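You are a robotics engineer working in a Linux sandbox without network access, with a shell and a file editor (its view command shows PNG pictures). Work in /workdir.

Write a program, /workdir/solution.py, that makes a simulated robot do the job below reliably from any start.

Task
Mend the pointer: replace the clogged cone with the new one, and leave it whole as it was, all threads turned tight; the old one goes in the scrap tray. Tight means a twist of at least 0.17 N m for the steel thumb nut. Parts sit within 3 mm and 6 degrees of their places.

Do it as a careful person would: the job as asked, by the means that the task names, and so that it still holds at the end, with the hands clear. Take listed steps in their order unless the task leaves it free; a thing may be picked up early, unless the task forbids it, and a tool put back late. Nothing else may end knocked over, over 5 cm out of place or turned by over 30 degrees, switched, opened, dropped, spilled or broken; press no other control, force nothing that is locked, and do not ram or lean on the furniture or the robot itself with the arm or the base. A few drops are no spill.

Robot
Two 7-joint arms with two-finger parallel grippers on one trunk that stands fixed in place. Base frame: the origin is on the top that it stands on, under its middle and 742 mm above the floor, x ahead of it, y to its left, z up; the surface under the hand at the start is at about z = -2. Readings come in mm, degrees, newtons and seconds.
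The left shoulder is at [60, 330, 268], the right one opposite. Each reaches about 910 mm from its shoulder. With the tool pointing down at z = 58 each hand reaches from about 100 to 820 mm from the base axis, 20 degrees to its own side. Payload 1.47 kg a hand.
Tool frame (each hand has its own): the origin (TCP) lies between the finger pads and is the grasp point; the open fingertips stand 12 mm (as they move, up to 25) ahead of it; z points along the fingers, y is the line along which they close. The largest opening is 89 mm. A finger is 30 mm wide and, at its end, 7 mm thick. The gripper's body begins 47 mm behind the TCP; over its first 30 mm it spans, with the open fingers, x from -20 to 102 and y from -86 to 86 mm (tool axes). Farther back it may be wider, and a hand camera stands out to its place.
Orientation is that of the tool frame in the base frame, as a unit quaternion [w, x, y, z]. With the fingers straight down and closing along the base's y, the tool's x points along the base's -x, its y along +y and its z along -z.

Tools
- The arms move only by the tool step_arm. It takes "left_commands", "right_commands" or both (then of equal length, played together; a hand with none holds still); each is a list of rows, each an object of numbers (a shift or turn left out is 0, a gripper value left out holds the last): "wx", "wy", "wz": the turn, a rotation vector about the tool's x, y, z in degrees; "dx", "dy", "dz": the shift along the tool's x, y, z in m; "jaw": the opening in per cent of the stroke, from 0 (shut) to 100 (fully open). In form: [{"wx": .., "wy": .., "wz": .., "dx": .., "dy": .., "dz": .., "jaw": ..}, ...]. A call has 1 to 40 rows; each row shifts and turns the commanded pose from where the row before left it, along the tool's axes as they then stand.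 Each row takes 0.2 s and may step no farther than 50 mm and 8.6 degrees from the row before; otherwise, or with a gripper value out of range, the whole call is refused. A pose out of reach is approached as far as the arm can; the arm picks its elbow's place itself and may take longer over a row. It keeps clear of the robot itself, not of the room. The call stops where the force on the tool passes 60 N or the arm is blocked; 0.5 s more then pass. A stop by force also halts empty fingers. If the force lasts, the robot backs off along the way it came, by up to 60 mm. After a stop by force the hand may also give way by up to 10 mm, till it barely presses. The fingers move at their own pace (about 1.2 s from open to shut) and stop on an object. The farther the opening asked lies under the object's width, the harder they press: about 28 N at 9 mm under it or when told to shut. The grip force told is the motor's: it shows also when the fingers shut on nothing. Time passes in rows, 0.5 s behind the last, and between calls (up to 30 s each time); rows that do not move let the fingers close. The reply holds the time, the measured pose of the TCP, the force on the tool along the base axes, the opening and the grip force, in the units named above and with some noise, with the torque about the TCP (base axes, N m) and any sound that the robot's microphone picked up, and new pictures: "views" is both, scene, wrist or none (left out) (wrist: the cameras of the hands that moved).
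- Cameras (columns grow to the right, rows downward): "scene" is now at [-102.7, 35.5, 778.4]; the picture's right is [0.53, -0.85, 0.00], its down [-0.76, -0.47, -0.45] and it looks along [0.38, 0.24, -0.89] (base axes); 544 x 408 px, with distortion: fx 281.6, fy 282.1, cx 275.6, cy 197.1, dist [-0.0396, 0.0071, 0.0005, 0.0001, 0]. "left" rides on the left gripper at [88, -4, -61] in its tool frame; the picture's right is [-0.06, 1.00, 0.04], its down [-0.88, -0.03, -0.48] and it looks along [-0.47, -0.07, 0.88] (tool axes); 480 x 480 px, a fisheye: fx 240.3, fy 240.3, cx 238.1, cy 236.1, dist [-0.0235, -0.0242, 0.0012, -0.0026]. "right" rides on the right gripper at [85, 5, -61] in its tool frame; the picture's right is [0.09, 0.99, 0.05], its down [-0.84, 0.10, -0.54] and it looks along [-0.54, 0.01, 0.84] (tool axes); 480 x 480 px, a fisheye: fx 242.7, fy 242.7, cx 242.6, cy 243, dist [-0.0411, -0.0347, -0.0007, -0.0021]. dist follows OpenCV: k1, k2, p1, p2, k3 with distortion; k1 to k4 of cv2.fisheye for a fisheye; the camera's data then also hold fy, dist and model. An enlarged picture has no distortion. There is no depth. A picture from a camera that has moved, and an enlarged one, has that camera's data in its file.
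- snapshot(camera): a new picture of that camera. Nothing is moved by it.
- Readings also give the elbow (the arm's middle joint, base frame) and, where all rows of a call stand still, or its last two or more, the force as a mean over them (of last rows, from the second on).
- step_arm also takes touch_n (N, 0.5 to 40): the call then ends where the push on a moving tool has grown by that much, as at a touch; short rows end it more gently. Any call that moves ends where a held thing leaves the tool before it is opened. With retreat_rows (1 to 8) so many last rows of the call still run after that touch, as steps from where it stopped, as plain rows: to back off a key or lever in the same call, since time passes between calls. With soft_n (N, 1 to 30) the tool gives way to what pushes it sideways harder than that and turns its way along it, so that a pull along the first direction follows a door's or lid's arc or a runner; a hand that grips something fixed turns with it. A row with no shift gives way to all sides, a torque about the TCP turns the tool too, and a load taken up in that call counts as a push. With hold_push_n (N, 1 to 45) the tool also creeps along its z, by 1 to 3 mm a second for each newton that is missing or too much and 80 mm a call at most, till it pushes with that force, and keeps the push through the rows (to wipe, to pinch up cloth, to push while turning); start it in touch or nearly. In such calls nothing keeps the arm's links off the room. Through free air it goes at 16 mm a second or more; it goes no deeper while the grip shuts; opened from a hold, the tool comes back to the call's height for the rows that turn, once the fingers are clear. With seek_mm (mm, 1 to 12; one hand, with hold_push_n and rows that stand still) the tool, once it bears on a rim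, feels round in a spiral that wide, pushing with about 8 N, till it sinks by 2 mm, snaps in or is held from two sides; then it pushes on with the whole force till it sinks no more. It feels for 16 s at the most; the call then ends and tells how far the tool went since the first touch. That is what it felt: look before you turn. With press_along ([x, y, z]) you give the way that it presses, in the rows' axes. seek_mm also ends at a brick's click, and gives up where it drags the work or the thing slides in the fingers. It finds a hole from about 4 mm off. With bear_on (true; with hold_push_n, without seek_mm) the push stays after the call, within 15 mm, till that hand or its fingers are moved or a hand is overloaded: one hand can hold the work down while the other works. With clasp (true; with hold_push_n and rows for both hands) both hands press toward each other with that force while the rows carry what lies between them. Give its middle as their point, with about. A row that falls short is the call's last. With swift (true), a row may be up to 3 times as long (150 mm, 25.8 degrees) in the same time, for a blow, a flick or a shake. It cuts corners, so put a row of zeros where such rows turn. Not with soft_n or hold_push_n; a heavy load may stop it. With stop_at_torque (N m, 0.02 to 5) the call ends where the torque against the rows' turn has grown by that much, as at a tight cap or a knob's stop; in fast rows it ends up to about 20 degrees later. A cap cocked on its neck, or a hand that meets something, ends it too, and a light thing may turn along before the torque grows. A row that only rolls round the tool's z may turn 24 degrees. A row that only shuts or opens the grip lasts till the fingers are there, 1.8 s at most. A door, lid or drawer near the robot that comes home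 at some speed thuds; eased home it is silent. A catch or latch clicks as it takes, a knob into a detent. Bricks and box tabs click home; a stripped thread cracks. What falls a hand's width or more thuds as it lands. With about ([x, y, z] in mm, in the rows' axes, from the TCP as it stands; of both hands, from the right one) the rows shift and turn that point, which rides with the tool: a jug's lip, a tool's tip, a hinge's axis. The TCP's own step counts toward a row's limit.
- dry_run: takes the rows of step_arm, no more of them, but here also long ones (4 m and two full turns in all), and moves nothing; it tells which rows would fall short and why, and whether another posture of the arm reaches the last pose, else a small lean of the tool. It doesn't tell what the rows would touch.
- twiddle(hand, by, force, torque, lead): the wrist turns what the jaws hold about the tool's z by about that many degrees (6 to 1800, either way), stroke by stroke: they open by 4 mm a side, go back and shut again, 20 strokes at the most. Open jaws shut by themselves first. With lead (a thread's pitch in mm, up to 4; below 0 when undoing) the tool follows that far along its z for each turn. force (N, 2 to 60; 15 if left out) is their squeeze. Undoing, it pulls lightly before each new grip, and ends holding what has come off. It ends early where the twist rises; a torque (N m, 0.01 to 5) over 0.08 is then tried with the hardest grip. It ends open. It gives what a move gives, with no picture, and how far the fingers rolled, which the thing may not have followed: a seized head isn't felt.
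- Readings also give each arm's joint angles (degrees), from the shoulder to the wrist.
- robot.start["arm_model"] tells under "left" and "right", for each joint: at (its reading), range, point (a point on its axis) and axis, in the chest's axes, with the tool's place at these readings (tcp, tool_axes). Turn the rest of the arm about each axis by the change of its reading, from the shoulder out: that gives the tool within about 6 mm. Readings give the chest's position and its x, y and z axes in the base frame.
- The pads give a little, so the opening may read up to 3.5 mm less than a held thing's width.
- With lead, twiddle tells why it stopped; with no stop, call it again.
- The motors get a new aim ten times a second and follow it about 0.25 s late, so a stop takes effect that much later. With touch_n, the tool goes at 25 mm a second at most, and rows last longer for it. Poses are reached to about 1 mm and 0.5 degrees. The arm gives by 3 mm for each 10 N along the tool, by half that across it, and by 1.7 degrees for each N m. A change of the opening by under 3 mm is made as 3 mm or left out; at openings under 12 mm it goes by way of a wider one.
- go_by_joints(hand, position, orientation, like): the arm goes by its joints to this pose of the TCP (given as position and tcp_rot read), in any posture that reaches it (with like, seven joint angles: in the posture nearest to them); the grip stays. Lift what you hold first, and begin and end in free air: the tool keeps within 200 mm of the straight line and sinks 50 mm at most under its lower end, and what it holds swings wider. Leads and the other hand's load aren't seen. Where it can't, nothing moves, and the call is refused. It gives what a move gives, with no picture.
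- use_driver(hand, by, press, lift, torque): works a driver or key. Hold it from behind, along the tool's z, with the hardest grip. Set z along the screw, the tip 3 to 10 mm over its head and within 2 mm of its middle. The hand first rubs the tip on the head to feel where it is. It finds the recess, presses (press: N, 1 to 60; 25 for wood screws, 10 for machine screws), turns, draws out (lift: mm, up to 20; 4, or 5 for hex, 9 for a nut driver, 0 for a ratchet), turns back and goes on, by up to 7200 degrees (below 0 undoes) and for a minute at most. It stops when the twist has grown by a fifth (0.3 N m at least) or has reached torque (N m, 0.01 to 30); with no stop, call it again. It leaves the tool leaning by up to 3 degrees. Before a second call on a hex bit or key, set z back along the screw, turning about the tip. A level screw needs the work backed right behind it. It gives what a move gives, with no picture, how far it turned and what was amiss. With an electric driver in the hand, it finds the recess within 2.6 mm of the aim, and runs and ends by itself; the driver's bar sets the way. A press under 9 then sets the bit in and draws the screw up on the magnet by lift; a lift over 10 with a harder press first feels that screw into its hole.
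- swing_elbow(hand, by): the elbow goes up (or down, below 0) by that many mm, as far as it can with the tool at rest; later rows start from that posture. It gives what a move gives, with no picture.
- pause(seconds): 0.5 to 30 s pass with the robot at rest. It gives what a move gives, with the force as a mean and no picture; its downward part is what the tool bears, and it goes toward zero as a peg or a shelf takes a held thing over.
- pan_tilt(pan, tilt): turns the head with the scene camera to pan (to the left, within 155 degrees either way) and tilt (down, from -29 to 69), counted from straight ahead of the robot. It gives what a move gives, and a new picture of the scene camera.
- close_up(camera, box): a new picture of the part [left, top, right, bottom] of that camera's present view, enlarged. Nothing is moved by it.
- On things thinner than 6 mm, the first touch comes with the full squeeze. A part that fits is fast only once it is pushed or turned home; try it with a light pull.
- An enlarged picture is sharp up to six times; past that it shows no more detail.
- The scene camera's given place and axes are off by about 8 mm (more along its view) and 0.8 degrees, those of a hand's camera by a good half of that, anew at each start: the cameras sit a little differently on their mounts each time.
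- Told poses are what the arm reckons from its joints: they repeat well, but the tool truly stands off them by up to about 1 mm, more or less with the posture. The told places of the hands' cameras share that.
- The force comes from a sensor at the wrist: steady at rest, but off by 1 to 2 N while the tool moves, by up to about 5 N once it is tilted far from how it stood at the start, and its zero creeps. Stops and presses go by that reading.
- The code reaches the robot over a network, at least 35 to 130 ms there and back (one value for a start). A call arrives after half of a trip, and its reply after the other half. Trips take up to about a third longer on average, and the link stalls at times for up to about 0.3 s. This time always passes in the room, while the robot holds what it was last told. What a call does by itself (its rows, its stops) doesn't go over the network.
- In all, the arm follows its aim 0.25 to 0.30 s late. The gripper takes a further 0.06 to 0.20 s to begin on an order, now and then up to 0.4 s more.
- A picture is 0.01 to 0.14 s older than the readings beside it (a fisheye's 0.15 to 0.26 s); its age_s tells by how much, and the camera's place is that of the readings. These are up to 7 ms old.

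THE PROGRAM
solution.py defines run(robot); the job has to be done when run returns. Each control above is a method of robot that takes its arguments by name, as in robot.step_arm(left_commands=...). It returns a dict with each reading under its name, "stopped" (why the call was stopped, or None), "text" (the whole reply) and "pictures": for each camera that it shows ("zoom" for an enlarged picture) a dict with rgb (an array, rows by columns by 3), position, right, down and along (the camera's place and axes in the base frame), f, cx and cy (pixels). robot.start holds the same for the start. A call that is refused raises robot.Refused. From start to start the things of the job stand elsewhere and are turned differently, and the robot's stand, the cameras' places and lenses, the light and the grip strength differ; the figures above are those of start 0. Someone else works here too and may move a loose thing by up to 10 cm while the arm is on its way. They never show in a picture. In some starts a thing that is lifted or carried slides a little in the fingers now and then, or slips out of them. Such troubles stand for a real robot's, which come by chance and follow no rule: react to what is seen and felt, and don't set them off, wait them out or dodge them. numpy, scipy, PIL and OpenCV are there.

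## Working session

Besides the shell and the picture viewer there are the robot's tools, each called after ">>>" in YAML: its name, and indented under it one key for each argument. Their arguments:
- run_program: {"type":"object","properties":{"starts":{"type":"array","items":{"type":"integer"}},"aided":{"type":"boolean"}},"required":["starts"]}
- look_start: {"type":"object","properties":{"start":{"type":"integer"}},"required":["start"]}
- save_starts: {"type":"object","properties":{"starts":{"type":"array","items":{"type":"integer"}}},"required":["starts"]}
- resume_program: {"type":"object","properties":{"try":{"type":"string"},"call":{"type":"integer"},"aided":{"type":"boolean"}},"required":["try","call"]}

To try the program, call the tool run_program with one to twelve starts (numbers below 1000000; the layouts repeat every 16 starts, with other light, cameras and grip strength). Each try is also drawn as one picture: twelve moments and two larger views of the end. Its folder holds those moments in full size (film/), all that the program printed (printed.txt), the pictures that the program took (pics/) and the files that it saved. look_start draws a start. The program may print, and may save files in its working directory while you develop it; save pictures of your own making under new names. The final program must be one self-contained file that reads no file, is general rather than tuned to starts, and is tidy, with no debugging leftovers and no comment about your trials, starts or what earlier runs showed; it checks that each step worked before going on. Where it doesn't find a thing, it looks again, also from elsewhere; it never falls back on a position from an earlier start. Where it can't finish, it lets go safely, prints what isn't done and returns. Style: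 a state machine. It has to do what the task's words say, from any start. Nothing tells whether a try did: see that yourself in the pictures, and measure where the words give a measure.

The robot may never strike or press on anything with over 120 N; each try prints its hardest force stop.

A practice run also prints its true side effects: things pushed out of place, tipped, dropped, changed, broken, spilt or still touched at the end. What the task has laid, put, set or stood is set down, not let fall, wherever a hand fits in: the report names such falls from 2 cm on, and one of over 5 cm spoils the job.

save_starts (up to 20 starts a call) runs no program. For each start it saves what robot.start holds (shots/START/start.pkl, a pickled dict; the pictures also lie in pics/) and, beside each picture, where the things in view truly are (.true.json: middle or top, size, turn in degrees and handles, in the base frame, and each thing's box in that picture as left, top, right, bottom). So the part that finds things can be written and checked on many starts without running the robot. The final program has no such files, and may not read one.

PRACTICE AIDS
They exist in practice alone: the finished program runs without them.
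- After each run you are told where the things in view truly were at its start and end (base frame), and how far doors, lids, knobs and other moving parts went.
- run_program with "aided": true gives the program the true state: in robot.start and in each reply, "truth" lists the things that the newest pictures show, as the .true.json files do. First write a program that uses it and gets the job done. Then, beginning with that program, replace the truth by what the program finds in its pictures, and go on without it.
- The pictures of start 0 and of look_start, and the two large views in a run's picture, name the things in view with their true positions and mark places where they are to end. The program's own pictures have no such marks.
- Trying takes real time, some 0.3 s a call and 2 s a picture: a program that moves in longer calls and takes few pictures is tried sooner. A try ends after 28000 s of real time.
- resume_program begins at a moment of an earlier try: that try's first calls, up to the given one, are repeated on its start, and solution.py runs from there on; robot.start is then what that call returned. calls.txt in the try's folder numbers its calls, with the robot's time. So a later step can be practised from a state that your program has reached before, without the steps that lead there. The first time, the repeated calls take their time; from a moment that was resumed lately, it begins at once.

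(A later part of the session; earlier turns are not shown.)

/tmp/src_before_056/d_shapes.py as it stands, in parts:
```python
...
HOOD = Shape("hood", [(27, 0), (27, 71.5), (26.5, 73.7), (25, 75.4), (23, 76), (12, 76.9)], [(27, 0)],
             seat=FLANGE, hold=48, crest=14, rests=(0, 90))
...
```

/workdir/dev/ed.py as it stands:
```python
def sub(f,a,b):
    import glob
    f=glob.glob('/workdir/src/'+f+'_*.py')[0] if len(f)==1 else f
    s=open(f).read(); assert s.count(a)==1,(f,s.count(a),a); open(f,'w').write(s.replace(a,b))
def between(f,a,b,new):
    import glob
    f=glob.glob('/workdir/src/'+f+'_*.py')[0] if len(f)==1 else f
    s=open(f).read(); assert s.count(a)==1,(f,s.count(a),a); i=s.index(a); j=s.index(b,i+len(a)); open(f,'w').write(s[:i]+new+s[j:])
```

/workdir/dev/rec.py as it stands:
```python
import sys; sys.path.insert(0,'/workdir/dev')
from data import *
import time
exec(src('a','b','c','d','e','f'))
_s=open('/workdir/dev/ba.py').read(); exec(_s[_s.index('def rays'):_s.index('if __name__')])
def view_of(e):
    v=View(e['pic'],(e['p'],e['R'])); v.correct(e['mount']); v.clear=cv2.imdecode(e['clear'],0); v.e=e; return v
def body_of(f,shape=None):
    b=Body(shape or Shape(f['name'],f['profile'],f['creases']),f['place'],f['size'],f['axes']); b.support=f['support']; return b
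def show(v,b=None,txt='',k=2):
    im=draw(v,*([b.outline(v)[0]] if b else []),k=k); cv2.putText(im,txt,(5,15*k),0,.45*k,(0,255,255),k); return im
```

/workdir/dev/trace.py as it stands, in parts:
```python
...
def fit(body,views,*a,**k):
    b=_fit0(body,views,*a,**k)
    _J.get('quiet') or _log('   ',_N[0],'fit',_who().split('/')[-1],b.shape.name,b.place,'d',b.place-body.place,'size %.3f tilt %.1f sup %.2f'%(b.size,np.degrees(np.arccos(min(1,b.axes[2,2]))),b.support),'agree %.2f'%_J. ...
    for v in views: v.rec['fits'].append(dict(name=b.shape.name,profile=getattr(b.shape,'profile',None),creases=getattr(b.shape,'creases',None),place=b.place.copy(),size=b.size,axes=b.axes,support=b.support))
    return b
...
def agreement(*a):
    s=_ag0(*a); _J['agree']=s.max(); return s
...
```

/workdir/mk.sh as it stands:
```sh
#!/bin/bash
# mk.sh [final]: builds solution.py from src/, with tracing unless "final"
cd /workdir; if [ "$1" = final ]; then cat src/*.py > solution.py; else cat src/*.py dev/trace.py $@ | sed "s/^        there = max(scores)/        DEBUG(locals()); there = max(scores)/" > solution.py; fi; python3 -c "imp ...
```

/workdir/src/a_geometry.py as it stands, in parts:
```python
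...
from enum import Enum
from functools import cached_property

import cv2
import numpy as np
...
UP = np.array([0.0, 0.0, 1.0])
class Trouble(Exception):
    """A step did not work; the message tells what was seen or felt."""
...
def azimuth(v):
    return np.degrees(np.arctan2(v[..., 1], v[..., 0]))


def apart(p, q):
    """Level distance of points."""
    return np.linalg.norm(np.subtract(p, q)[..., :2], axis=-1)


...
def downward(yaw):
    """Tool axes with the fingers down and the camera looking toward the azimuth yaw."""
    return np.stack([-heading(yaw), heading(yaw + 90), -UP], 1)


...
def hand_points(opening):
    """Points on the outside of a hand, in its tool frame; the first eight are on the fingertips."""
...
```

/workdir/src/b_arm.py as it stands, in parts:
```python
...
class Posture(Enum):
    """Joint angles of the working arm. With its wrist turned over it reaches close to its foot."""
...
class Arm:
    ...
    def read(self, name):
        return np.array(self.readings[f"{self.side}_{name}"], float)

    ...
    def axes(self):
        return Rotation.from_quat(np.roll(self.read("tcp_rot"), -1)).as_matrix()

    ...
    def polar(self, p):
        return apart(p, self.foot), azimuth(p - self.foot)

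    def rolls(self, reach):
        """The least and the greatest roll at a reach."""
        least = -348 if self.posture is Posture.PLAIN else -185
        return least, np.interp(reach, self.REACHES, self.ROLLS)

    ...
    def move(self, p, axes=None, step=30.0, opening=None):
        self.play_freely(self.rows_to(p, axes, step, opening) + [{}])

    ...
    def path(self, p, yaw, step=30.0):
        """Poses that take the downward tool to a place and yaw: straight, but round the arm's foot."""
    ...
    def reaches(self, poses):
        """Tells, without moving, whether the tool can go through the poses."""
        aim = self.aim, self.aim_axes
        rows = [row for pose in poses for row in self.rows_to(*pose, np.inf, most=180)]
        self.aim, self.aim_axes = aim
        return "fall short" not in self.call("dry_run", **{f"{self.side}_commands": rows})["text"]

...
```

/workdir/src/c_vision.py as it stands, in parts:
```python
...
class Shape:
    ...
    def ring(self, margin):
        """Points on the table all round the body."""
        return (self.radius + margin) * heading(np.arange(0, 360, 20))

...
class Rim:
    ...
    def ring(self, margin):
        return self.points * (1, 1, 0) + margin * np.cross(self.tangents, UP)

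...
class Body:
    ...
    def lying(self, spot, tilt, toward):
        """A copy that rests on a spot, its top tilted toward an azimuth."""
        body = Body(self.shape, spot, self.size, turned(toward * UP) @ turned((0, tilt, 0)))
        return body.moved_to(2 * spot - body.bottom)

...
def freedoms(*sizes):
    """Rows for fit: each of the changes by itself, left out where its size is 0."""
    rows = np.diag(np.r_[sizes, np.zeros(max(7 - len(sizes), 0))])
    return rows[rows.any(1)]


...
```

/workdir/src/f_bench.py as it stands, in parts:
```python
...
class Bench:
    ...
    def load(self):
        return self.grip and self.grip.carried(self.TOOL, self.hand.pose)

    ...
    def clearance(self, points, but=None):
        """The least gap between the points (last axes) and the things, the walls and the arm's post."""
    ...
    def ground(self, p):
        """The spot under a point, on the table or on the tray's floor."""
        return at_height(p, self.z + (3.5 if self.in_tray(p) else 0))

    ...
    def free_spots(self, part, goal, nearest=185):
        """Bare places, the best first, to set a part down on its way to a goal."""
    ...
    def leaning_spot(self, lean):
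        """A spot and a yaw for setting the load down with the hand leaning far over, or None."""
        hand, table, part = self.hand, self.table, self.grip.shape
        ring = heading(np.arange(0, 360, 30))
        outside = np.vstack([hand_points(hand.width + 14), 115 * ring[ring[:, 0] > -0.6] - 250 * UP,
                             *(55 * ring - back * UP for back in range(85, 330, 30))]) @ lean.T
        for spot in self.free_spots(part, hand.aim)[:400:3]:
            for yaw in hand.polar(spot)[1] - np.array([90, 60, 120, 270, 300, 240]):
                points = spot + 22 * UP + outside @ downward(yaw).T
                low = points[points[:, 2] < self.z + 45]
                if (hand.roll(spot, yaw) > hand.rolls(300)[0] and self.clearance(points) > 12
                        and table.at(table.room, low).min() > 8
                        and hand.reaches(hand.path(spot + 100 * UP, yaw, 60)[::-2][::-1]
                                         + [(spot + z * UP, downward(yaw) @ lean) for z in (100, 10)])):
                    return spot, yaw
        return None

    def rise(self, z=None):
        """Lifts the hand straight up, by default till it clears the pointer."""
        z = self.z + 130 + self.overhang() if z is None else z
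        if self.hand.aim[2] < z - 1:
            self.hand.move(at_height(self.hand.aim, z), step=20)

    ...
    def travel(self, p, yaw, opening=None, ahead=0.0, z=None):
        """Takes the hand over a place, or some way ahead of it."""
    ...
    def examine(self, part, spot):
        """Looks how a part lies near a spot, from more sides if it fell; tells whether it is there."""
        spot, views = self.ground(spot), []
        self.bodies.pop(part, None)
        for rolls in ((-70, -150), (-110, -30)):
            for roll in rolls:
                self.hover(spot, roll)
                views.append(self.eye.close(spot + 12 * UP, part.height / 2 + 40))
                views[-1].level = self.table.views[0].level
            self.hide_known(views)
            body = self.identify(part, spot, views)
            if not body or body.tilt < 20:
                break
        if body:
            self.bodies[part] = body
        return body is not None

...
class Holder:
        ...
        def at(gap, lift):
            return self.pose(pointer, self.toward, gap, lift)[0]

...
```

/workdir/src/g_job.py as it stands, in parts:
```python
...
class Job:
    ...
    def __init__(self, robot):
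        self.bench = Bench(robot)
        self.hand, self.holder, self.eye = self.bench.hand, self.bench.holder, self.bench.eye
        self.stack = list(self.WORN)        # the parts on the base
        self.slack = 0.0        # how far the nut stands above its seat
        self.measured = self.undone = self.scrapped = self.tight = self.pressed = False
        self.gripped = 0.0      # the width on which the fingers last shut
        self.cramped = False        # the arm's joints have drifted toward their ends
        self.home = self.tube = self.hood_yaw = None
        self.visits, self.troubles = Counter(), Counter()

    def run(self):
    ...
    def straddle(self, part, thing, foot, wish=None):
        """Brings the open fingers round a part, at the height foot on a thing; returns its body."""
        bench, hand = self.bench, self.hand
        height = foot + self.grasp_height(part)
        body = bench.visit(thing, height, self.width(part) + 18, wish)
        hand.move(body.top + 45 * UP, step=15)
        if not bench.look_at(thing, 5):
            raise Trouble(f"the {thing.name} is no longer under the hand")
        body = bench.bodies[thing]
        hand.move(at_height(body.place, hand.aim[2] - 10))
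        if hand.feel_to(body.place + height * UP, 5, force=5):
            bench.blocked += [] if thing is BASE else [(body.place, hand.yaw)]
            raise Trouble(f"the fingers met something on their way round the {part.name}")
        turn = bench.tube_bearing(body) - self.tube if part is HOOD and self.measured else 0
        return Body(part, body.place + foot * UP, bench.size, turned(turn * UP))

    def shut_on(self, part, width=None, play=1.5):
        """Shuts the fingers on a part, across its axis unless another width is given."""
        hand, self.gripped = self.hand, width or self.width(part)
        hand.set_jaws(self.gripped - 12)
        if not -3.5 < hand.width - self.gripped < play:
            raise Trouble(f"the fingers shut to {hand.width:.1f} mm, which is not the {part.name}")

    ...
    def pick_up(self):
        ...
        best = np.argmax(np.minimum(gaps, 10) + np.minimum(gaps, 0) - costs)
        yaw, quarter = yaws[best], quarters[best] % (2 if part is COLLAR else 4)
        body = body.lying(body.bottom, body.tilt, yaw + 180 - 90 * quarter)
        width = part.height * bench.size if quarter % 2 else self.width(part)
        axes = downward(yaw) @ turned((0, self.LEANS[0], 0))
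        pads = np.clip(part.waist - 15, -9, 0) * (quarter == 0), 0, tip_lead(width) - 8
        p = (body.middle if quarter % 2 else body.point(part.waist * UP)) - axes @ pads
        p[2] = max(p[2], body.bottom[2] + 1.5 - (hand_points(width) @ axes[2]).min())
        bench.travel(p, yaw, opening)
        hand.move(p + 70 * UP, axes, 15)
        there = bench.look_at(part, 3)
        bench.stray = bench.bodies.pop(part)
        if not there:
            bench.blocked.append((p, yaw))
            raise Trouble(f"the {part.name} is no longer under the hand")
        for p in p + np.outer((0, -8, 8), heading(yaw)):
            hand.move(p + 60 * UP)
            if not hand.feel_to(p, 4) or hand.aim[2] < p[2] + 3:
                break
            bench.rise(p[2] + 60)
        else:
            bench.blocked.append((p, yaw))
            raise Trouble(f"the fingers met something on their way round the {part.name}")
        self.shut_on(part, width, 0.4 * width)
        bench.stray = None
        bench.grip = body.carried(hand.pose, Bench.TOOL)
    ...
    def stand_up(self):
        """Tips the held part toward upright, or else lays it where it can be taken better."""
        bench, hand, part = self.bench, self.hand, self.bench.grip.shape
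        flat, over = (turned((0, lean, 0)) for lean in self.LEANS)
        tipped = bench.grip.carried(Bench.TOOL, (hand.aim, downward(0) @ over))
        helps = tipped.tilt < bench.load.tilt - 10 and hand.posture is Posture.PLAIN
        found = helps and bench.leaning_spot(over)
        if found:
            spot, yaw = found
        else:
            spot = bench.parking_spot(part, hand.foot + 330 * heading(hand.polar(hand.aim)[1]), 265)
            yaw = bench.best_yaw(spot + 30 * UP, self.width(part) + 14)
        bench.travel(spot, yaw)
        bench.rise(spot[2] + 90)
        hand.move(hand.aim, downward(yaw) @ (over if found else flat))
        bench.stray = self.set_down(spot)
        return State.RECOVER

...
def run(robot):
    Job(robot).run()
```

```bash
cd /workdir && J=1 dev/l 061_start168 'INJECT' 330 175 'HOLD|fit|== plan| r |change_posture|survey|hover|find/' | sed -E 's/ T-?[0-9.]+//; s/stopped in row [0-9]+ \(left hand\): /STOP /; s/; the commanded.*//' | grep -vE 'recover(/move|/set_jaws)? \[|rise/move' | head -125; grep -B2 -A1 'passed its limit' runs/061_start160/log.txt | sed -E 's/ +/ /g' | cut -c1-250
```

```text
INJECT drop hood [266.22 66.23 112.65] from base 28
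64 t97 l carry/glide [266.2 66.3 181.9] y-138.6 F [-0.2 -0.1 0. ] w56.3 J [ 21 -26 28 147 14 57 81 340] 
 TRUE new cone [163.0, 199.0, 7.0] -39.0 0 [-8.0, 22.0]
 TRUE pointer hood [200.0, 231.0, 18.0] 20.0 90 [-15.0, 52.0]
65 t98 l glide/set_jaws [266.2 66.3 181.8] y-138.6 F [-0.2 -0.3 -0.2] w40.2 J [ 21 -26 28 147 14 57 81 340] 
 TRUE pointer hood [243.0, 246.0, 18.0] -160.0 90 [-18.0, 54.0]
!! TROUBLE dropped
== recover 65
== find 68
 TRUE clamp collar [260.0, 40.0, 57.0] -106.0 0 [50.0, 64.0]
 TRUE steel thumb nut [260.0, 40.0, 71.0] -106.0 0 [63.0, 78.0]
 TRUE clogged cone [260.0, 40.0, 35.0] -106.0 0 [20.0, 50.0]
 examine hood [266.22 66.13 112.55] NO score 0.79 sup 0.34 pres 0.00 red 0 tilt 0 alt 0.60/90
 examine hood [210. -90. -7.41] NO score 0.73 sup 0.35 pres 1.00 red 0 tilt 90 alt 0.72/90
 examine hood [ 235. -105. -7.41] NO score 0.71 sup 0.35 pres 1.00 red 0 tilt 90 alt 0.68/90
 examine hood [245. 240. -7.41] [241.27 251.08 18.72] toward -70 score 1.78 sup 0.85 pres 1.00 red 0 tilt 90 alt 1.41/90
== pick_up 108
109 t165 l sweep/glide [239.5 256.5 147.7] y-70.7 F [ 0.1 -0.1 0.1] w66.1 J [-87 35 130 152 148 -56 -2 469] 
 TRUE prism head [-178.0, 295.0, 8.0] 126.0 0 [-8.0, 25.0]
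110 t166 l pick_up/move [239. 256.2 102.9] y-70.6 F [ 0.1 -0.4 -0.1] w66.1 J [-95 42 128 162 140 -43 -3 509] 
112 t167 l pick_up/move [239.1 256.5 92.9] y-70.6 F [ 0.1 -0.4 0. ] w66.1 J [-95 41 126 162 139 -41 -3 502] 
113 t172 l pick_up/feel_to [239.6 256.3 36.3] y-70.6 F [ 0. -0.2 0. ] w66.1 J [-103 13 115 160 174 -18 -53 385] 
114 t174 l shut_on/set_jaws [239.6 256.3 36.3] y-70.6 F [ 0.1 -0.4 0.1] w51.1 J [-103 13 115 160 174 -18 -53 385] 
 TRUE pointer hood [242.0, 246.0, 18.0] -160.0 90 [-18.0, 54.0]
115 t175 l pick_up/move [239.9 256.2 60.8] y-70.6 F [-0.1 -0.3 -0.5] w51.1 J [-111 19 128 160 166 -25 -42 407] 
 TRUE pointer hood [243.0, 246.0, 42.0] -160.0 90 [6.0, 78.0]
116 t177 l pick_up/move [239.2 255.6 70.7] y-70.4 F [ 0. 0.1 -0.5] w51.1 J [-102 10 130 154 166 -33 -29 355] 
 TRUE pointer hood [241.0, 249.0, 50.0] -177.0 102 [6.0, 94.0]
== stand_up 116
117 t180 l carry/glide [304.9 164.3 86. ] y-133.8 F [-0.1 0.1 -0.3] w51.1 J [-32 27 81 135 140 -46 -56 363] 
 TRUE pointer hood [299.0, 160.0, 65.0] 119.0 102 [21.0, 109.0]
118 t181 l stand_up/move [305.2 164.1 86.7] y-133.8 F [-0.1 0. -0.6] w51.1 J [-41 38 83 133 143 -48 -66 415] 
 TRUE pointer hood [297.0, 156.0, 68.0] 137.0 90 [32.0, 104.0]
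119 t182 l set_down/move [309.2 168.6 86.5] y-133.8 F [ 0. -0.1 -0.7] w51.1 J [-42 39 83 132 143 -49 -67 418] 
 TRUE pointer hood [301.0, 161.0, 68.0] 137.0 90 [32.0, 104.0]
120 t185 l set_down/feel_to [309.2 168.4 45.1] y-133.9 F [ 0.1 -0.1 -0.5] w51.1 J [-36 41 75 134 137 -43 -64 408] 
 TRUE pointer hood [301.0, 161.0, 26.0] 137.0 90 [-10.0, 62.0]
121 t187 l set_down/feel_to [309.1 168.5 36.6] y-133.8 F [ 0.1 -0.1 0.2] w51.1 J [-34 41 74 134 136 -42 -63 404] TOUCH
 TRUE pointer hood [301.0, 161.0, 18.0] 136.0 90 [-18.0, 54.0]
122 t189 l let_go/set_jaws [309.1 168.5 36.5] y-133.8 F [-0.1 -0.1 -0.2] w65.1 J [-34 41 74 134 136 -42 -63 404] 
== recover 122
== find 126
 examine hood [305.18 164.67 -7.41] [305.65 164.31 18.72] toward -133 score 1.63 sup 0.70 pres 1.00 red 0 tilt 90 alt 1.36/90
== pick_up 134
138 t223 l sweep/glide [305.1 164.4 187. ] y46.9 F [-0.3 -0.1 0. ] w66.1 J [ 78 -42 -40 152 -28 66 -73 503] 
139 t224 l sweep/glide [305.4 164.7 147.2] y47.0 F [ 0.1 -0.5 0. ] w66.1 J [ 79 -39 -44 156 -31 58 -73 490] 
140 t226 l pick_up/move [305.8 163.8 102.3] y47.2 F [-0.2 -0.1 0.2] w66.1 J [ 78 -27 -40 160 -40 49 -61 434] 
142 t227 l pick_up/move [305.7 164.2 92.2] y47.2 F [-0.2 0. 0.3] w66.1 J [ 78 -25 -41 160 -40 46 -61 424] 
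143 t230 l pick_up/feel_to [306.1 164.2 32.5] y47.2 F [0.1 0.1 0.4] w66.1 J [ 80 -8 -45 162 -40 27 -60 343] 
144 t232 l shut_on/set_jaws [306.1 164.2 32.6] y47.2 F [0.1 0. 0.7] w51.1 J [ 80 -8 -45 162 -40 27 -60 343] 
 TRUE pointer hood [302.0, 160.0, 18.0] 137.0 90 [-18.0, 54.0]
145 t234 l pick_up/move [305.6 164.3 58.2] y47.2 F [-0.1 0.1 -0.2] w51.1 J [ 81 -17 -45 161 -42 36 -59 386] 
 TRUE pointer hood [301.0, 160.0, 43.0] 137.0 90 [7.0, 79.0]
146 t235 l pick_up/move [305.4 163.9 67.3] y47.2 F [ 0. 0. -0.3] w51.1 J [ 82 -23 -55 161 -32 36 -75 424] 
 TRUE pointer hood [299.0, 157.0, 54.0] 154.0 78 [10.0, 98.0]
== stand_up 146
148 t238 l carry/glide [335.2 270. 79.6] y47.5 F [-0.1 -0.2 -0.5] w51.1 J [ 64 -35 -59 162 -43 46 -88 483] 
 TRUE pointer hood [329.0, 263.0, 66.0] 154.0 78 [22.0, 110.0]
 TRUE pointer hood [329.0, 263.0, 69.0] 154.0 78 [25.0, 113.0]
150 t242 l stand_up/move [329.9 270.1 79.3] y47.2 F [ 0. -0.2 -0.9] w51.1 J [ 76 -37 -80 152 -22 55 -112 510] STOP the arm was blocked (forearm
 TRUE pointer hood [320.0, 260.0, 71.0] 178.0 53 [16.0, 125.0]
!! TROUBLE the left hand was stopped: STOP the arm was blocked (forearm on something outside)
== recover 150
 TRUE pointer hood [321.0, 260.0, 71.0] 178.0 53 [16.0, 126.0]
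 TRUE pointer hood [331.0, 300.0, 18.0] -45.0 90 [-9.0, 46.0]
!! TROUBLE the left hand was stopped: STOP the held thing left the tool
== recover 152
 TRUE pointer hood [325.0, 306.0, 18.0] -45.0 90 [-15.0, 52.0]
== find 155
 examine hood [323.62 264.71 101.64] NO score 0.60 sup 0.35 pres 0.34 red 0 tilt 90 alt 0.54/90
 examine hood [355. 330. -7.41] [332.68 311.78 18.72] toward 45 score 1.47 sup 0.65 pres 1.00 red 0 tilt 90 alt 1.07/90
== pick_up 180
184 t303 l sweep/glide [332.9 312.3 187.5] y-134.9 F [-0.4 -0.3 -0.2] w66.1 J [ 28 -41 -23 156 -16 63 63 424] 
185 t304 l sweep/glide [332.6 312.3 148. ] y-134.9 F [-0.3 -0.3 0.1] w66.1 J [ 27 -37 -24 161 -18 55 63 415] 
186 t306 l pick_up/move [332.6 312.4 102.8] y-135.0 F [-0.1 -0.3 -0.3] w66.1 J [ 34 -25 -38 158 -9 50 51 406] 
188 t307 l pick_up/move [332. 312.5 93. ] y-134.9 F [-0.1 -0.3 -0.4] w66.1 J [ 35 -23 -39 159 -8 48 50 401] 
189 t310 l pick_up/feel_to [332.1 312.2 32.3] y-135.0 F [ 0. -0.2 -0.3] w66.1 J [ 42 -8 -44 161 2 33 40 363] 
190 t312 l shut_on/set_jaws [332.3 312.3 32.6] y-134.9 F [-0.1 -0.5 -0.1] w51.4 J [ 42 -8 -45 161 3 33 39 363] 
191 t314 l pick_up/move [332.2 312.5 57.9] y-134.9 F [-0.1 -0.3 -0.7] w51.4 J [ 37 -15 -42 160 -3 39 45 382] 
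 TRUE pointer hood [326.0, 306.0, 43.0] -45.0 90 [9.0, 77.0]
192 t315 l pick_up/move [332.7 312.1 67.8] y-134.8 F [ 0. -0.1 -0.6] w51.4 J [ 29 -22 -29 167 -19 34 62 386] 
 TRUE pointer hood [328.0, 308.0, 51.0] -17.0 102 [9.0, 93.0]
== stand_up 192
194 t320 l carry/glide [304.4 450.5 80.4] y-34.1 F [ 0.2 0. -0.6] w51.4 J [ -5 -25 -24 166 -16 37 131 344] 
 TRUE pointer hood [309.0, 447.0, 64.0] 84.0 102 [22.0, 106.0]
 TRUE pointer hood [309.0, 447.0, 66.0] 84.0 102 [24.0, 108.0]
196 t323 l stand_up/move [304.8 449.7 82.4] y-33.8 F [0.4 0.7 0.8] w51.4 J [ 4 23 -3 128 -29 89 164 319] 
 TRUE pointer hood [295.0, 457.0, 70.0] 124.0 168 [21.0, 120.0]
197 t324 l set_down/move [315.8 441.9 82.3] y-33.8 F [0.3 0.9 0.7] w51.4 J [ 5 25 -3 125 -28 90 164 317] 
 TRUE pointer hood [306.0, 449.0, 70.0] 124.0 168 [20.0, 120.0]
198 t326 l set_down/feel_to [316.1 442. 51.1] y-33.8 F [0.4 0.7 1.9] w51.4 J [ 5 30 -3 124 -28 87 165 315] TOUCH
 TRUE pointer hood [306.0, 449.0, 39.0] 124.0 168 [-11.0, 88.0]
!! TROUBLE the hood did not come down where it should
== recover 198
 TRUE pointer hood [305.0, 449.0, 157.0] 124.0 168 [107.0, 206.0]
 TRUE pointer hood [321.0, 438.0, 152.0] 84.0 102 [110.0, 195.0]
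== stand_up 201
203 t336 l carry/glide [349.9 480.5 79. ] y-32.5 F [-0.1 -0.3 -0.5] w51.4 J [ 0 -12 -28 156 -10 34 128 355] 
 TRUE pointer hood [355.0, 477.0, 63.0] 86.0 102 [21.0, 105.0]
 TRUE pointer hood [355.0, 477.0, 66.0] 86.0 102 [24.0, 108.0]
205 t340 l stand_up/move [350. 479.9 82.3] y-32.4 F [0.3 0.9 0.7] w51.4 J [ 11 31 -16 117 -27 89 156 304] 
 TRUE pointer hood [341.0, 486.0, 70.0] 129.0 168 [21.0, 120.0]
206 t341 l set_down/move [361.2 472.1 82.1] y-32.4 F [0.3 1.1 0.5] w51.4 J [ 12 32 -15 115 -26 91 156 301] 
 TRUE pointer hood [352.0, 478.0, 70.0] 129.0 168 [21.0, 120.0]
207 t343 l set_down/feel_to [361.2 472.4 51. ] y-32.4 F [0.5 0.7 1.9] w51.4 J [ 11 37 -15 114 -25 87 157 299] TOUCH
 TRUE pointer hood [352.0, 479.0, 39.0] 129.0 168 [-11.0, 88.0]
!! TROUBLE the hood did not come down where it should
== recover 207
 TRUE pointer hood [351.0, 479.0, 157.0] 129.0 168 [107.0, 206.0]
 TRUE pointer hood [366.0, 468.0, 154.0] 90.0 102 [112.0, 195.0]
== stand_up 210
212 t354 l carry/glide [409.1 489.1 199.1] y-93.3 F [-13.1 -18.4 3.1] w51.4 J [ 18 -21 -38 139 -19 56 78 383] 
 TRUE pointer hood [409.0, 484.0, 184.0] 34.0 106 [140.0, 227.0]
213 t356 l stand_up/move [410.5 494.9 199.5] y-95.4 F [0. 0.8 1.6] w51.4 J [ 11 -9 -5 149 -72 72 136 333] 
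 TRUE pointer hood [411.0, 506.0, 187.0] 66.0 167 [137.0, 237.0]
214 t357 l set_down/move [407.8 484.2 199.2] y-95.2 F [0.2 0.9 1.7] w51.4 J [ 12 -10 -4 149 -71 73 136 334] 
 TRUE pointer hood [409.0, 495.0, 187.0] 66.0 167 [137.0, 236.0]
215 t364 l set_down/feel_to [406.6 482.6 51.6] y-95.3 F [0.4 0.4 2.6] w51.4 J [ 14 18 -7 146 -79 64 161 302] TOUCH
 TRUE pointer hood [407.0, 493.0, 39.0] 66.0 167 [-11.0, 89.0]
!! TROUBLE the hood did not come down where it should
== recover 215
 TRUE pointer hood [408.0, 495.0, 157.0] 66.0 167 [107.0, 207.0]
 TRUE pointer hood [408.0, 476.0, 155.0] 27.0 102 [114.0, 196.0]
== stand_up 218
220 t374 l carry/glide [259.9 499.3 196.3] y-50.8 F [-0.1 -0.4 -0.6] w51.4 J [ -8 -45 -28 155 -20 69 108 329] 
 195 fit look_at collar [294.96 178.61 10.07] d [-0.36 0.19 0. ] size 0.991 tilt 90.0 sup 0.88 agree 0.70
196 t377 l pick_up/move [292.7 181. 88.2] y-52.3 F [ 0.5 -0.4 0. ] T0.00 w36.8 J [ 21 -32 13 174 24 27 141 361] 
197 t380 l pick_up/feel_to [293.3 181.2 41.7] y-52.3 F [ 0.6 -0.2 -0.1] T-0.01 w36.8 J [ 28 -16 10 175 32 11 134 339] stopped in row 14 (left hand): the force on the tool passed its limit at 60 N (the readings are from after the stop); the commanded 
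198 t382 l pick_up/rise/move [292.9 181.6 87.8] y-52.3 F [ 0.4 -0.1 -0.2] T-0.01 w36.8 J [ 21 -32 14 175 25 27 140 360] 
```

```bash
cd /workdir && cat > /tmp/t4.py <<'E'
exec(open('/workdir/dev/rec.py').read())
D=pickle.load(open('/workdir/runs/061_start168/data.pkl','rb'))
def V(e):
    e=dict(e); e['pic']={**e['pic'],'rgb':cv2.imdecode(e['pic']['rgb'],1)}; return view_of(e)
E=[e for e in D if e.get('part')=='HOOD' and (170<=e['n']<=180 or 126<=e['n']<=134)]
print([e['n'] for e in E])
ims=[]
for e in E[:4]+E[-4:]:
    v=V(e); f=max(e['fits'][-7:],key=lambda f:f['support'])
    im=show(v,body_of(f),str(e['n']),k=1); ims.append(cv2.resize(im,(400,400)))
cv2.imwrite('/tmp/a.png',np.vstack([np.hstack(ims[:4]),np.hstack(ims[4:])]))
for f in E[-1]['fits']: print(f['place'].round(),round(azimuth(f['axes'][:,2])),round(f['support'],2))
E
python3 /tmp/t4.py
```

```text
[128, 130, 132, 134, 174, 176, 178, 180]
[362. 338.  19.] -150 0.18
[353. 343.  19.] -122 0.22
[300. 294.  19.] 30 0.24
[312. 281.  19.] 58 0.31
[359. 339.  19.] -135 0.55
[307. 285.  19.] 45 0.65
[335. 322.  -7.] 0 0.2
```

View /tmp/a.png

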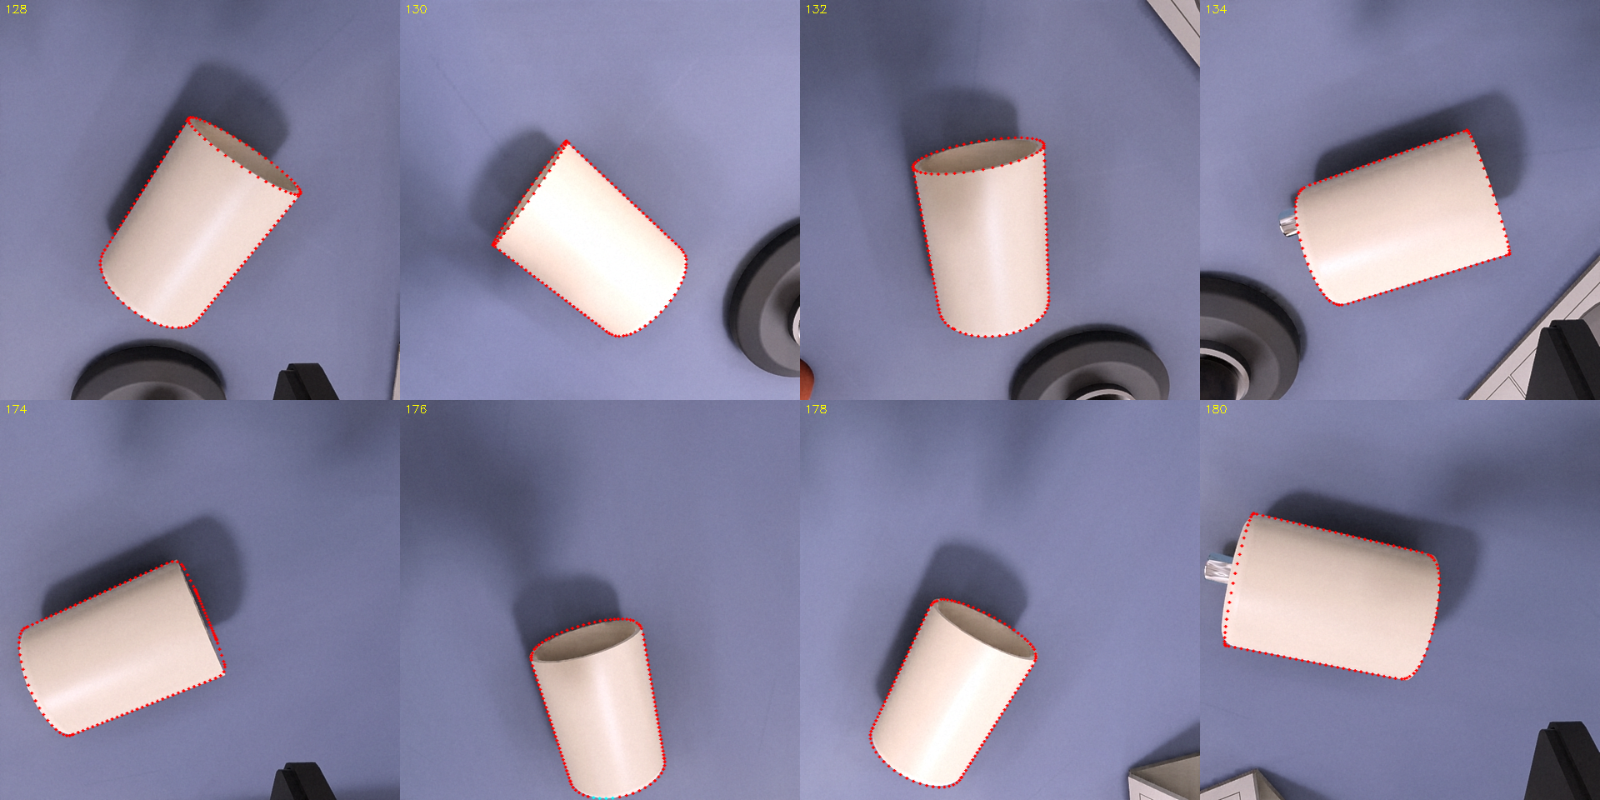

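```bash
cd /workdir && cat > /tmp/t5.py <<'E'
exec(open('/workdir/dev/rec.py').read())
import glob,re,subprocess
def V(e):
    e=dict(e); e['pic']={**e['pic'],'rgb':cv2.imdecode(e['pic']['rgb'],1)}; return view_of(e)
out=[]
for f in subprocess.run("grep -lE 'examine hood .*toward.* tilt 90 alt' /workdir/runs/*/log.txt",shell=True,capture_output=True,text=True).stdout.split():
    D=pickle.load(open(f.replace('log.txt','data.pkl'),'rb')); G={}
    for e in D:
        if e.get('part')=='HOOD': G.setdefault(tuple(e['spot']),[]).append(e)
    for g in G.values():
        b=max(g[-1]['fits'],key=lambda f:f['support'])
        if b['support']<0.4 or b['axes'][2,2]>0.5: continue
        vs=[V(e) for e in g]; b=body_of(b,HOOD)
        t=[t for e in g for t in e['truth'] if t['name']=='pointer hood']; c=np.array([x['centre'] for x in t])
        tw=azimuth(b.axes[:,2]); 
        if (c[-1]-b.middle)@b.axes[:,2]<0: tw+=180
        s='%s n%d moved %.0f '%(f.split('/')[3],g[0]['n'],np.ptp(c,axis=0).max())
        for a in (tw,tw+180):
            h=fit(b.lying(b.bottom,90,a),vs,freedoms(2,2,0,0,0,0,8))
            hz=fit(h,vs,freedoms(2,2,1,0.01,0,0,8))
            e=[fit(h,[v],freedoms(1,1,1,0,0,0,2)) for v in vs]
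            s+='| joint %.2f+%.2f z %.2f+%.2f each %.2f+%.2f '%(h.support,agreement(h,vs,h.place[None],0.6,1.3)[0],hz.support,agreement(hz,vs,hz.place[None],0.6,1.3)[0],np.mean([x.support for x in e]),np.mean([agreement(x,[v],x.place[None],0.6)[0] for x,v in zip(e,vs)]))
        print(s)
E
python3 /tmp/t5.py
```

```text
041_start2 n78 moved 0 | joint 0.91+0.93 z 0.91+0.93 each 0.95+0.93 | joint 0.65+0.77 z 0.68+0.80 each 0.71+0.77 
041_start3 n77 moved 0 | joint 0.87+0.93 z 0.87+0.93 each 0.88+0.93 | joint 0.57+0.66 z 0.57+0.67 each 0.66+0.79 
041_start9 n81 moved 0 | joint 0.71+0.90 z 0.80+0.93 each 0.93+0.95 | joint 0.53+0.79 z 0.72+0.81 each 0.77+0.90 
061_start168 n102 moved 0 | joint 0.85+0.93 z 0.84+0.93 each 0.86+0.93 | joint 0.64+0.71 z 0.64+0.73 each 0.69+0.75 
061_start168 n128 moved 0 | joint 0.70+0.93 z 0.69+0.92 each 0.93+0.93 | joint 0.55+0.80 z 0.62+0.88 each 0.73+0.83 
061_start168 n174 moved 0 | joint 0.87+0.93 z 0.84+0.94 each 0.91+0.93 | joint 0.65+0.81 z 0.67+0.82 each 0.69+0.82 
061_start168 n241 moved 0 | joint 0.87+0.91 z 0.88+0.91 each 0.87+0.91 | joint 0.61+0.59 z 0.61+0.67 each 0.63+0.66 
061_start168 n284 moved 0 | joint 0.66+0.90 z 0.66+0.92 each 0.88+0.94 | joint 0.46+0.53 z 0.51+0.67 each 0.61+0.70 
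061_start168 n308 moved 0 | joint 0.66+0.90 z 0.66+0.92 each 0.91+0.94 | joint 0.56+0.68 z 0.58+0.72 each 0.68+0.76 
061_start173 n94 moved 0 | joint 0.80+0.91 z 0.74+0.91 each 0.83+0.91 | joint 0.55+0.59 z 0.50+0.67 each 0.60+0.63 
061_start173 n121 moved 0 | joint 0.78+0.90 z 0.81+0.90 each 0.82+0.90 | joint 0.57+0.56 z 0.59+0.66 each 0.59+0.60 
```

```bash
cd /workdir && J=1 dev/l 061_start168 '== pick_up 2[89]' 120 175 'HOLD|fit|== plan| r |change_posture|survey|hover|find/' | sed -E 's/ T-?[0-9.]+//; s/stopped in row [0-9]+ \(left hand\): /STOP /; s/; the commanded.*//' | grep -vE 'recover(/move|/set_jaws)? \[|rise/move' | head -36; python3 - <<'E'
exec(open('dev/ed.py').read())
sub('f','''            if not body or body.tilt < 20:
                break
''','''            if not body or (body.tilt < 20 and apart(body.place, spot) < 22):
                break
            spot = self.ground(body.middle)
''')
between('f','''        outside = np.vstack([hand_points(hand.width + 14), 115''','''    def rise(''','''        upright = hand_points(hand.width + 14)
        wrist = [115 * ring[ring[:, 0] > -0.6] - 250 * UP,
                 *(55 * ring - back * UP for back in range(85, 330, 30))]
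        outside = np.vstack([np.vstack([upright, *wrist]) @ lean.T, upright - 60 * UP])
        spots = self.free_spots(part, hand.aim)[:400:3]
        for side, spot, roll in product((-1, 1), spots, (90, 60, 120)):
            yaw = hand.polar(spot)[1] + side * roll
            points = spot + 22 * UP + outside @ downward(yaw).T
            low = points[points[:, 2] < self.z + 45]
            if (hand.roll(spot, yaw) > hand.rolls(300)[0] and self.clearance(points) > 12
                    and table.at(table.room, low).min() > 8
                    and hand.reaches(hand.path(spot + 100 * UP, yaw, 60)[::-2][::-1]
                                     + [(spot + z * UP, downward(yaw) @ lean) for z in (100, 10)])):
                return spot, yaw
        return None

''')
sub('a','from functools import cached_property\n','from functools import cached_property\nfrom itertools import product\n')
sub('g','''        bench.travel(p, yaw, opening)
        hand.move(p + 70 * UP, axes, 15)
''','''        bench.blocked.append((p, yaw))      # unless this try works
        bench.travel(p, yaw, opening)
        hand.move(p + 70 * UP, axes, 15)
''')
sub('g','''        if not there:
            bench.blocked.append((p, yaw))
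''','''        if not there:
''')
sub('g','''            bench.blocked.append((p, yaw))
            raise Trouble(f"the fingers met something on their way round the {part.name}")
        self.shut_on(part, width, 0.4 * width)
        bench.stray = None
''','''            raise Trouble(f"the fingers met something on their way round the {part.name}")
        self.shut_on(part, width, 0.4 * width)
        bench.blocked.pop()
        bench.stray, self.tipped = None, False
''')
sub('g','''        helps = tipped.tilt < bench.load.tilt - 10 and hand.posture is Posture.PLAIN
        found = helps and bench.leaning_spot(over)
''','''        helps = tipped.tilt < bench.load.tilt - 10 and hand.posture is Posture.PLAIN
        found, self.tipped = helps and not self.tipped and bench.leaning_spot(over), True
''')
sub('g','''        self.cramped = False        # the arm's joints have drifted toward their ends
''','''        self.cramped = False        # the arm's joints have drifted toward their ends
        self.tipped = False     # tipping the part in the hand has been tried
''')
E
./mk.sh; grep -n '^== ' runs/061_start168/log.txt | sed -n '6,10p' | tr '\n' ' '
```

```text
== pick_up 290
291 t510 l sweep/glide [205.2 206.5 147.4] y-225.6 F [ 0.3 -0.4 -0.4] w66.1 J [ -66 38 129 153 145 -58 -135 457] 
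292 t512 l pick_up/move [205.1 206.3 102.7] y-225.7 F [ 0.4 0.1 -0.1] w66.1 J [ -41 27 98 146 149 -54 -143 377] 
294 t513 l pick_up/move [205. 205.8 93.2] y-225.7 F [ 0.2 0.2 -0.1] w66.1 J [ -39 27 95 147 148 -52 -143 371] 
295 t516 l pick_up/feel_to [205. 206. 39.9] y-225.8 F [0. 0.1 4. ] w66.5 J [ -22 29 77 149 140 -44 -136 342] TOUCH
 TRUE pointer hood [208.0, 201.0, 18.0] 27.0 90 [-13.0, 48.0]
 TRUE pointer hood [209.0, 201.0, 18.0] 27.0 90 [-13.0, 48.0]
297 t519 l pick_up/move [210.4 200.7 92. ] y-225.7 F [ 0.1 0.1 -0.1] w66.1 J [ -36 27 91 145 148 -52 -143 366] 
298 t522 l pick_up/feel_to [210.3 200.8 38.4] y-225.8 F [0. 0. 1.5] w66.5 J [ -20 30 75 147 139 -45 -135 340] TOUCH
300 t525 l pick_up/move [198.8 212.6 92.6] y-225.7 F [ 0.3 -0.1 -0.1] w66.1 J [ -42 27 97 149 148 -52 -143 375] 
301 t528 l pick_up/feel_to [198.9 212.8 41.9] y-225.7 F [ 0.5 -0.3 1.6] w66.5 J [ -25 28 80 151 140 -44 -136 348] TOUCH
 TRUE new cone [164.0, 198.0, 7.0] -39.0 0 [-8.0, 22.0]
 TRUE pointer hood [210.0, 200.0, 18.0] 29.0 90 [-13.0, 48.0]
 TRUE new cone [163.0, 198.0, 7.0] -39.0 0 [-8.0, 22.0]
!! TROUBLE the fingers met something on their way round the hood
== recover 302
== find 306
 examine hood [205.74 205.69 -7.41] [207.71 203.97 18.72] toward -60 score 1.57 sup 0.66 pres 1.00 red 0 tilt 90 alt 1.26/90
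== pick_up 314
315 t552 l sweep/glide [206.6 210.4 147.4] y-85.5 F [ 0.3 -0.2 -0.4] w66.1 J [-59 45 126 154 139 -63 12 469] 
316 t553 l pick_up/move [206.8 209.4 123.7] y-85.6 F [ 0.2 -0.5 -0.4] w66.1 J [-65 50 127 160 134 -57 12 500] left hand out of reach, approached as far as the arm can: 
!! TROUBLE the left hand cannot reach its aim
== recover 316
== pick_up 322
323 t564 l sweep/glide [234.4 187.7 187.3] y-85.5 F [-0.1 -0.3 -0.2] w66.1 J [-73 28 130 141 155 -60 -12 423] 
324 t565 l sweep/glide [207.5 209.8 147.2] y-85.5 F [ 0.2 -0.3 -0.5] w66.1 J [-62 42 127 154 142 -61 8 466] 
325 t566 l pick_up/move [207.4 209.3 115.1] y-85.5 F [ 0.4 -0.2 -0.6] w66.1 J [-69 49 128 162 135 -52 9 503] left hand out of reach, approached as far as the arm can: r
!! TROUBLE the left hand cannot reach its aim
== recover 325
== pick_up 331
332 t577 l sweep/glide [234.7 188.1 187.2] y-85.5 F [ 0.1 -0.3 -0.6] w66.1 J [-72 28 129 141 155 -60 -12 425] 
333 t579 l sweep/glide [207.2 209.5 147.4] y-85.5 F [ 0.2 -0.3 -0.5] w66.1 J [-62 42 127 154 142 -61 8 466] 
334 t580 l pick_up/move [207.4 209.2 113.7] y-85.4 F [ 0. -0.3 -0.5] w66.1 J [-70 49 128 162 135 -52 9 505] left hand out of reach, approached as far as the arm can: ro
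!! TROUBLE the left hand cannot reach its aim
== recover 334
== pick_up 340
1957 solution.py
88:== park 62 98:== recover 65 102:== plan 68 103:== find 68 133:== plan 108 
```

```bash
cd /workdir && ls && wc -l src/*.py solution.py && cat mk.sh && cat dev/rs.py
```

```text
dev
mk.sh
mont.py
pics
runs
shots
solution.py
src
start0
wide.pkl
    95 src/a_geometry.py
   216 src/b_arm.py
   344 src/c_vision.py
    23 src/d_shapes.py
    47 src/e_table.py
   540 src/f_bench.py
   581 src/g_job.py
  1957 solution.py
  3803 total
#!/bin/bash
# mk.sh [final]: builds solution.py from src/, with tracing unless "final"
cd /workdir; if [ "$1" = final ]; then cat src/*.py > solution.py; else cat src/*.py dev/trace.py $@ | sed "s/^        there = max(scores)/        DEBUG(locals()); there = max(scores)/" > solution.py; fi; python3 -c "import solution" && wc -l solution.py
# rs.py RUN CALL [patch files]: builds solution.py to resume that run at that call
import sys,pickle,zlib,base64,os,pickletools
S,V=pickle.load(open('/workdir/runs/%s/snap.pkl'%sys.argv[1],'rb')); n=int(sys.argv[2])
if n not in S: print(sorted(S)); sys.exit(1)
state,blob=S[n]; ints={a for _,a,_ in pickletools.genops(blob) if isinstance(a,int)}
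open('/tmp/resume.py','w').write('_RESUME=%r\n'%base64.b64encode(zlib.compress(pickle.dumps((n,state,blob,{k:v for k,v in V.items() if k in ints})))))
os.system('/workdir/mk.sh /tmp/resume.py '+' '.join(sys.argv[3:])); print(state,os.path.getsize('/workdir/solution.py'))
```

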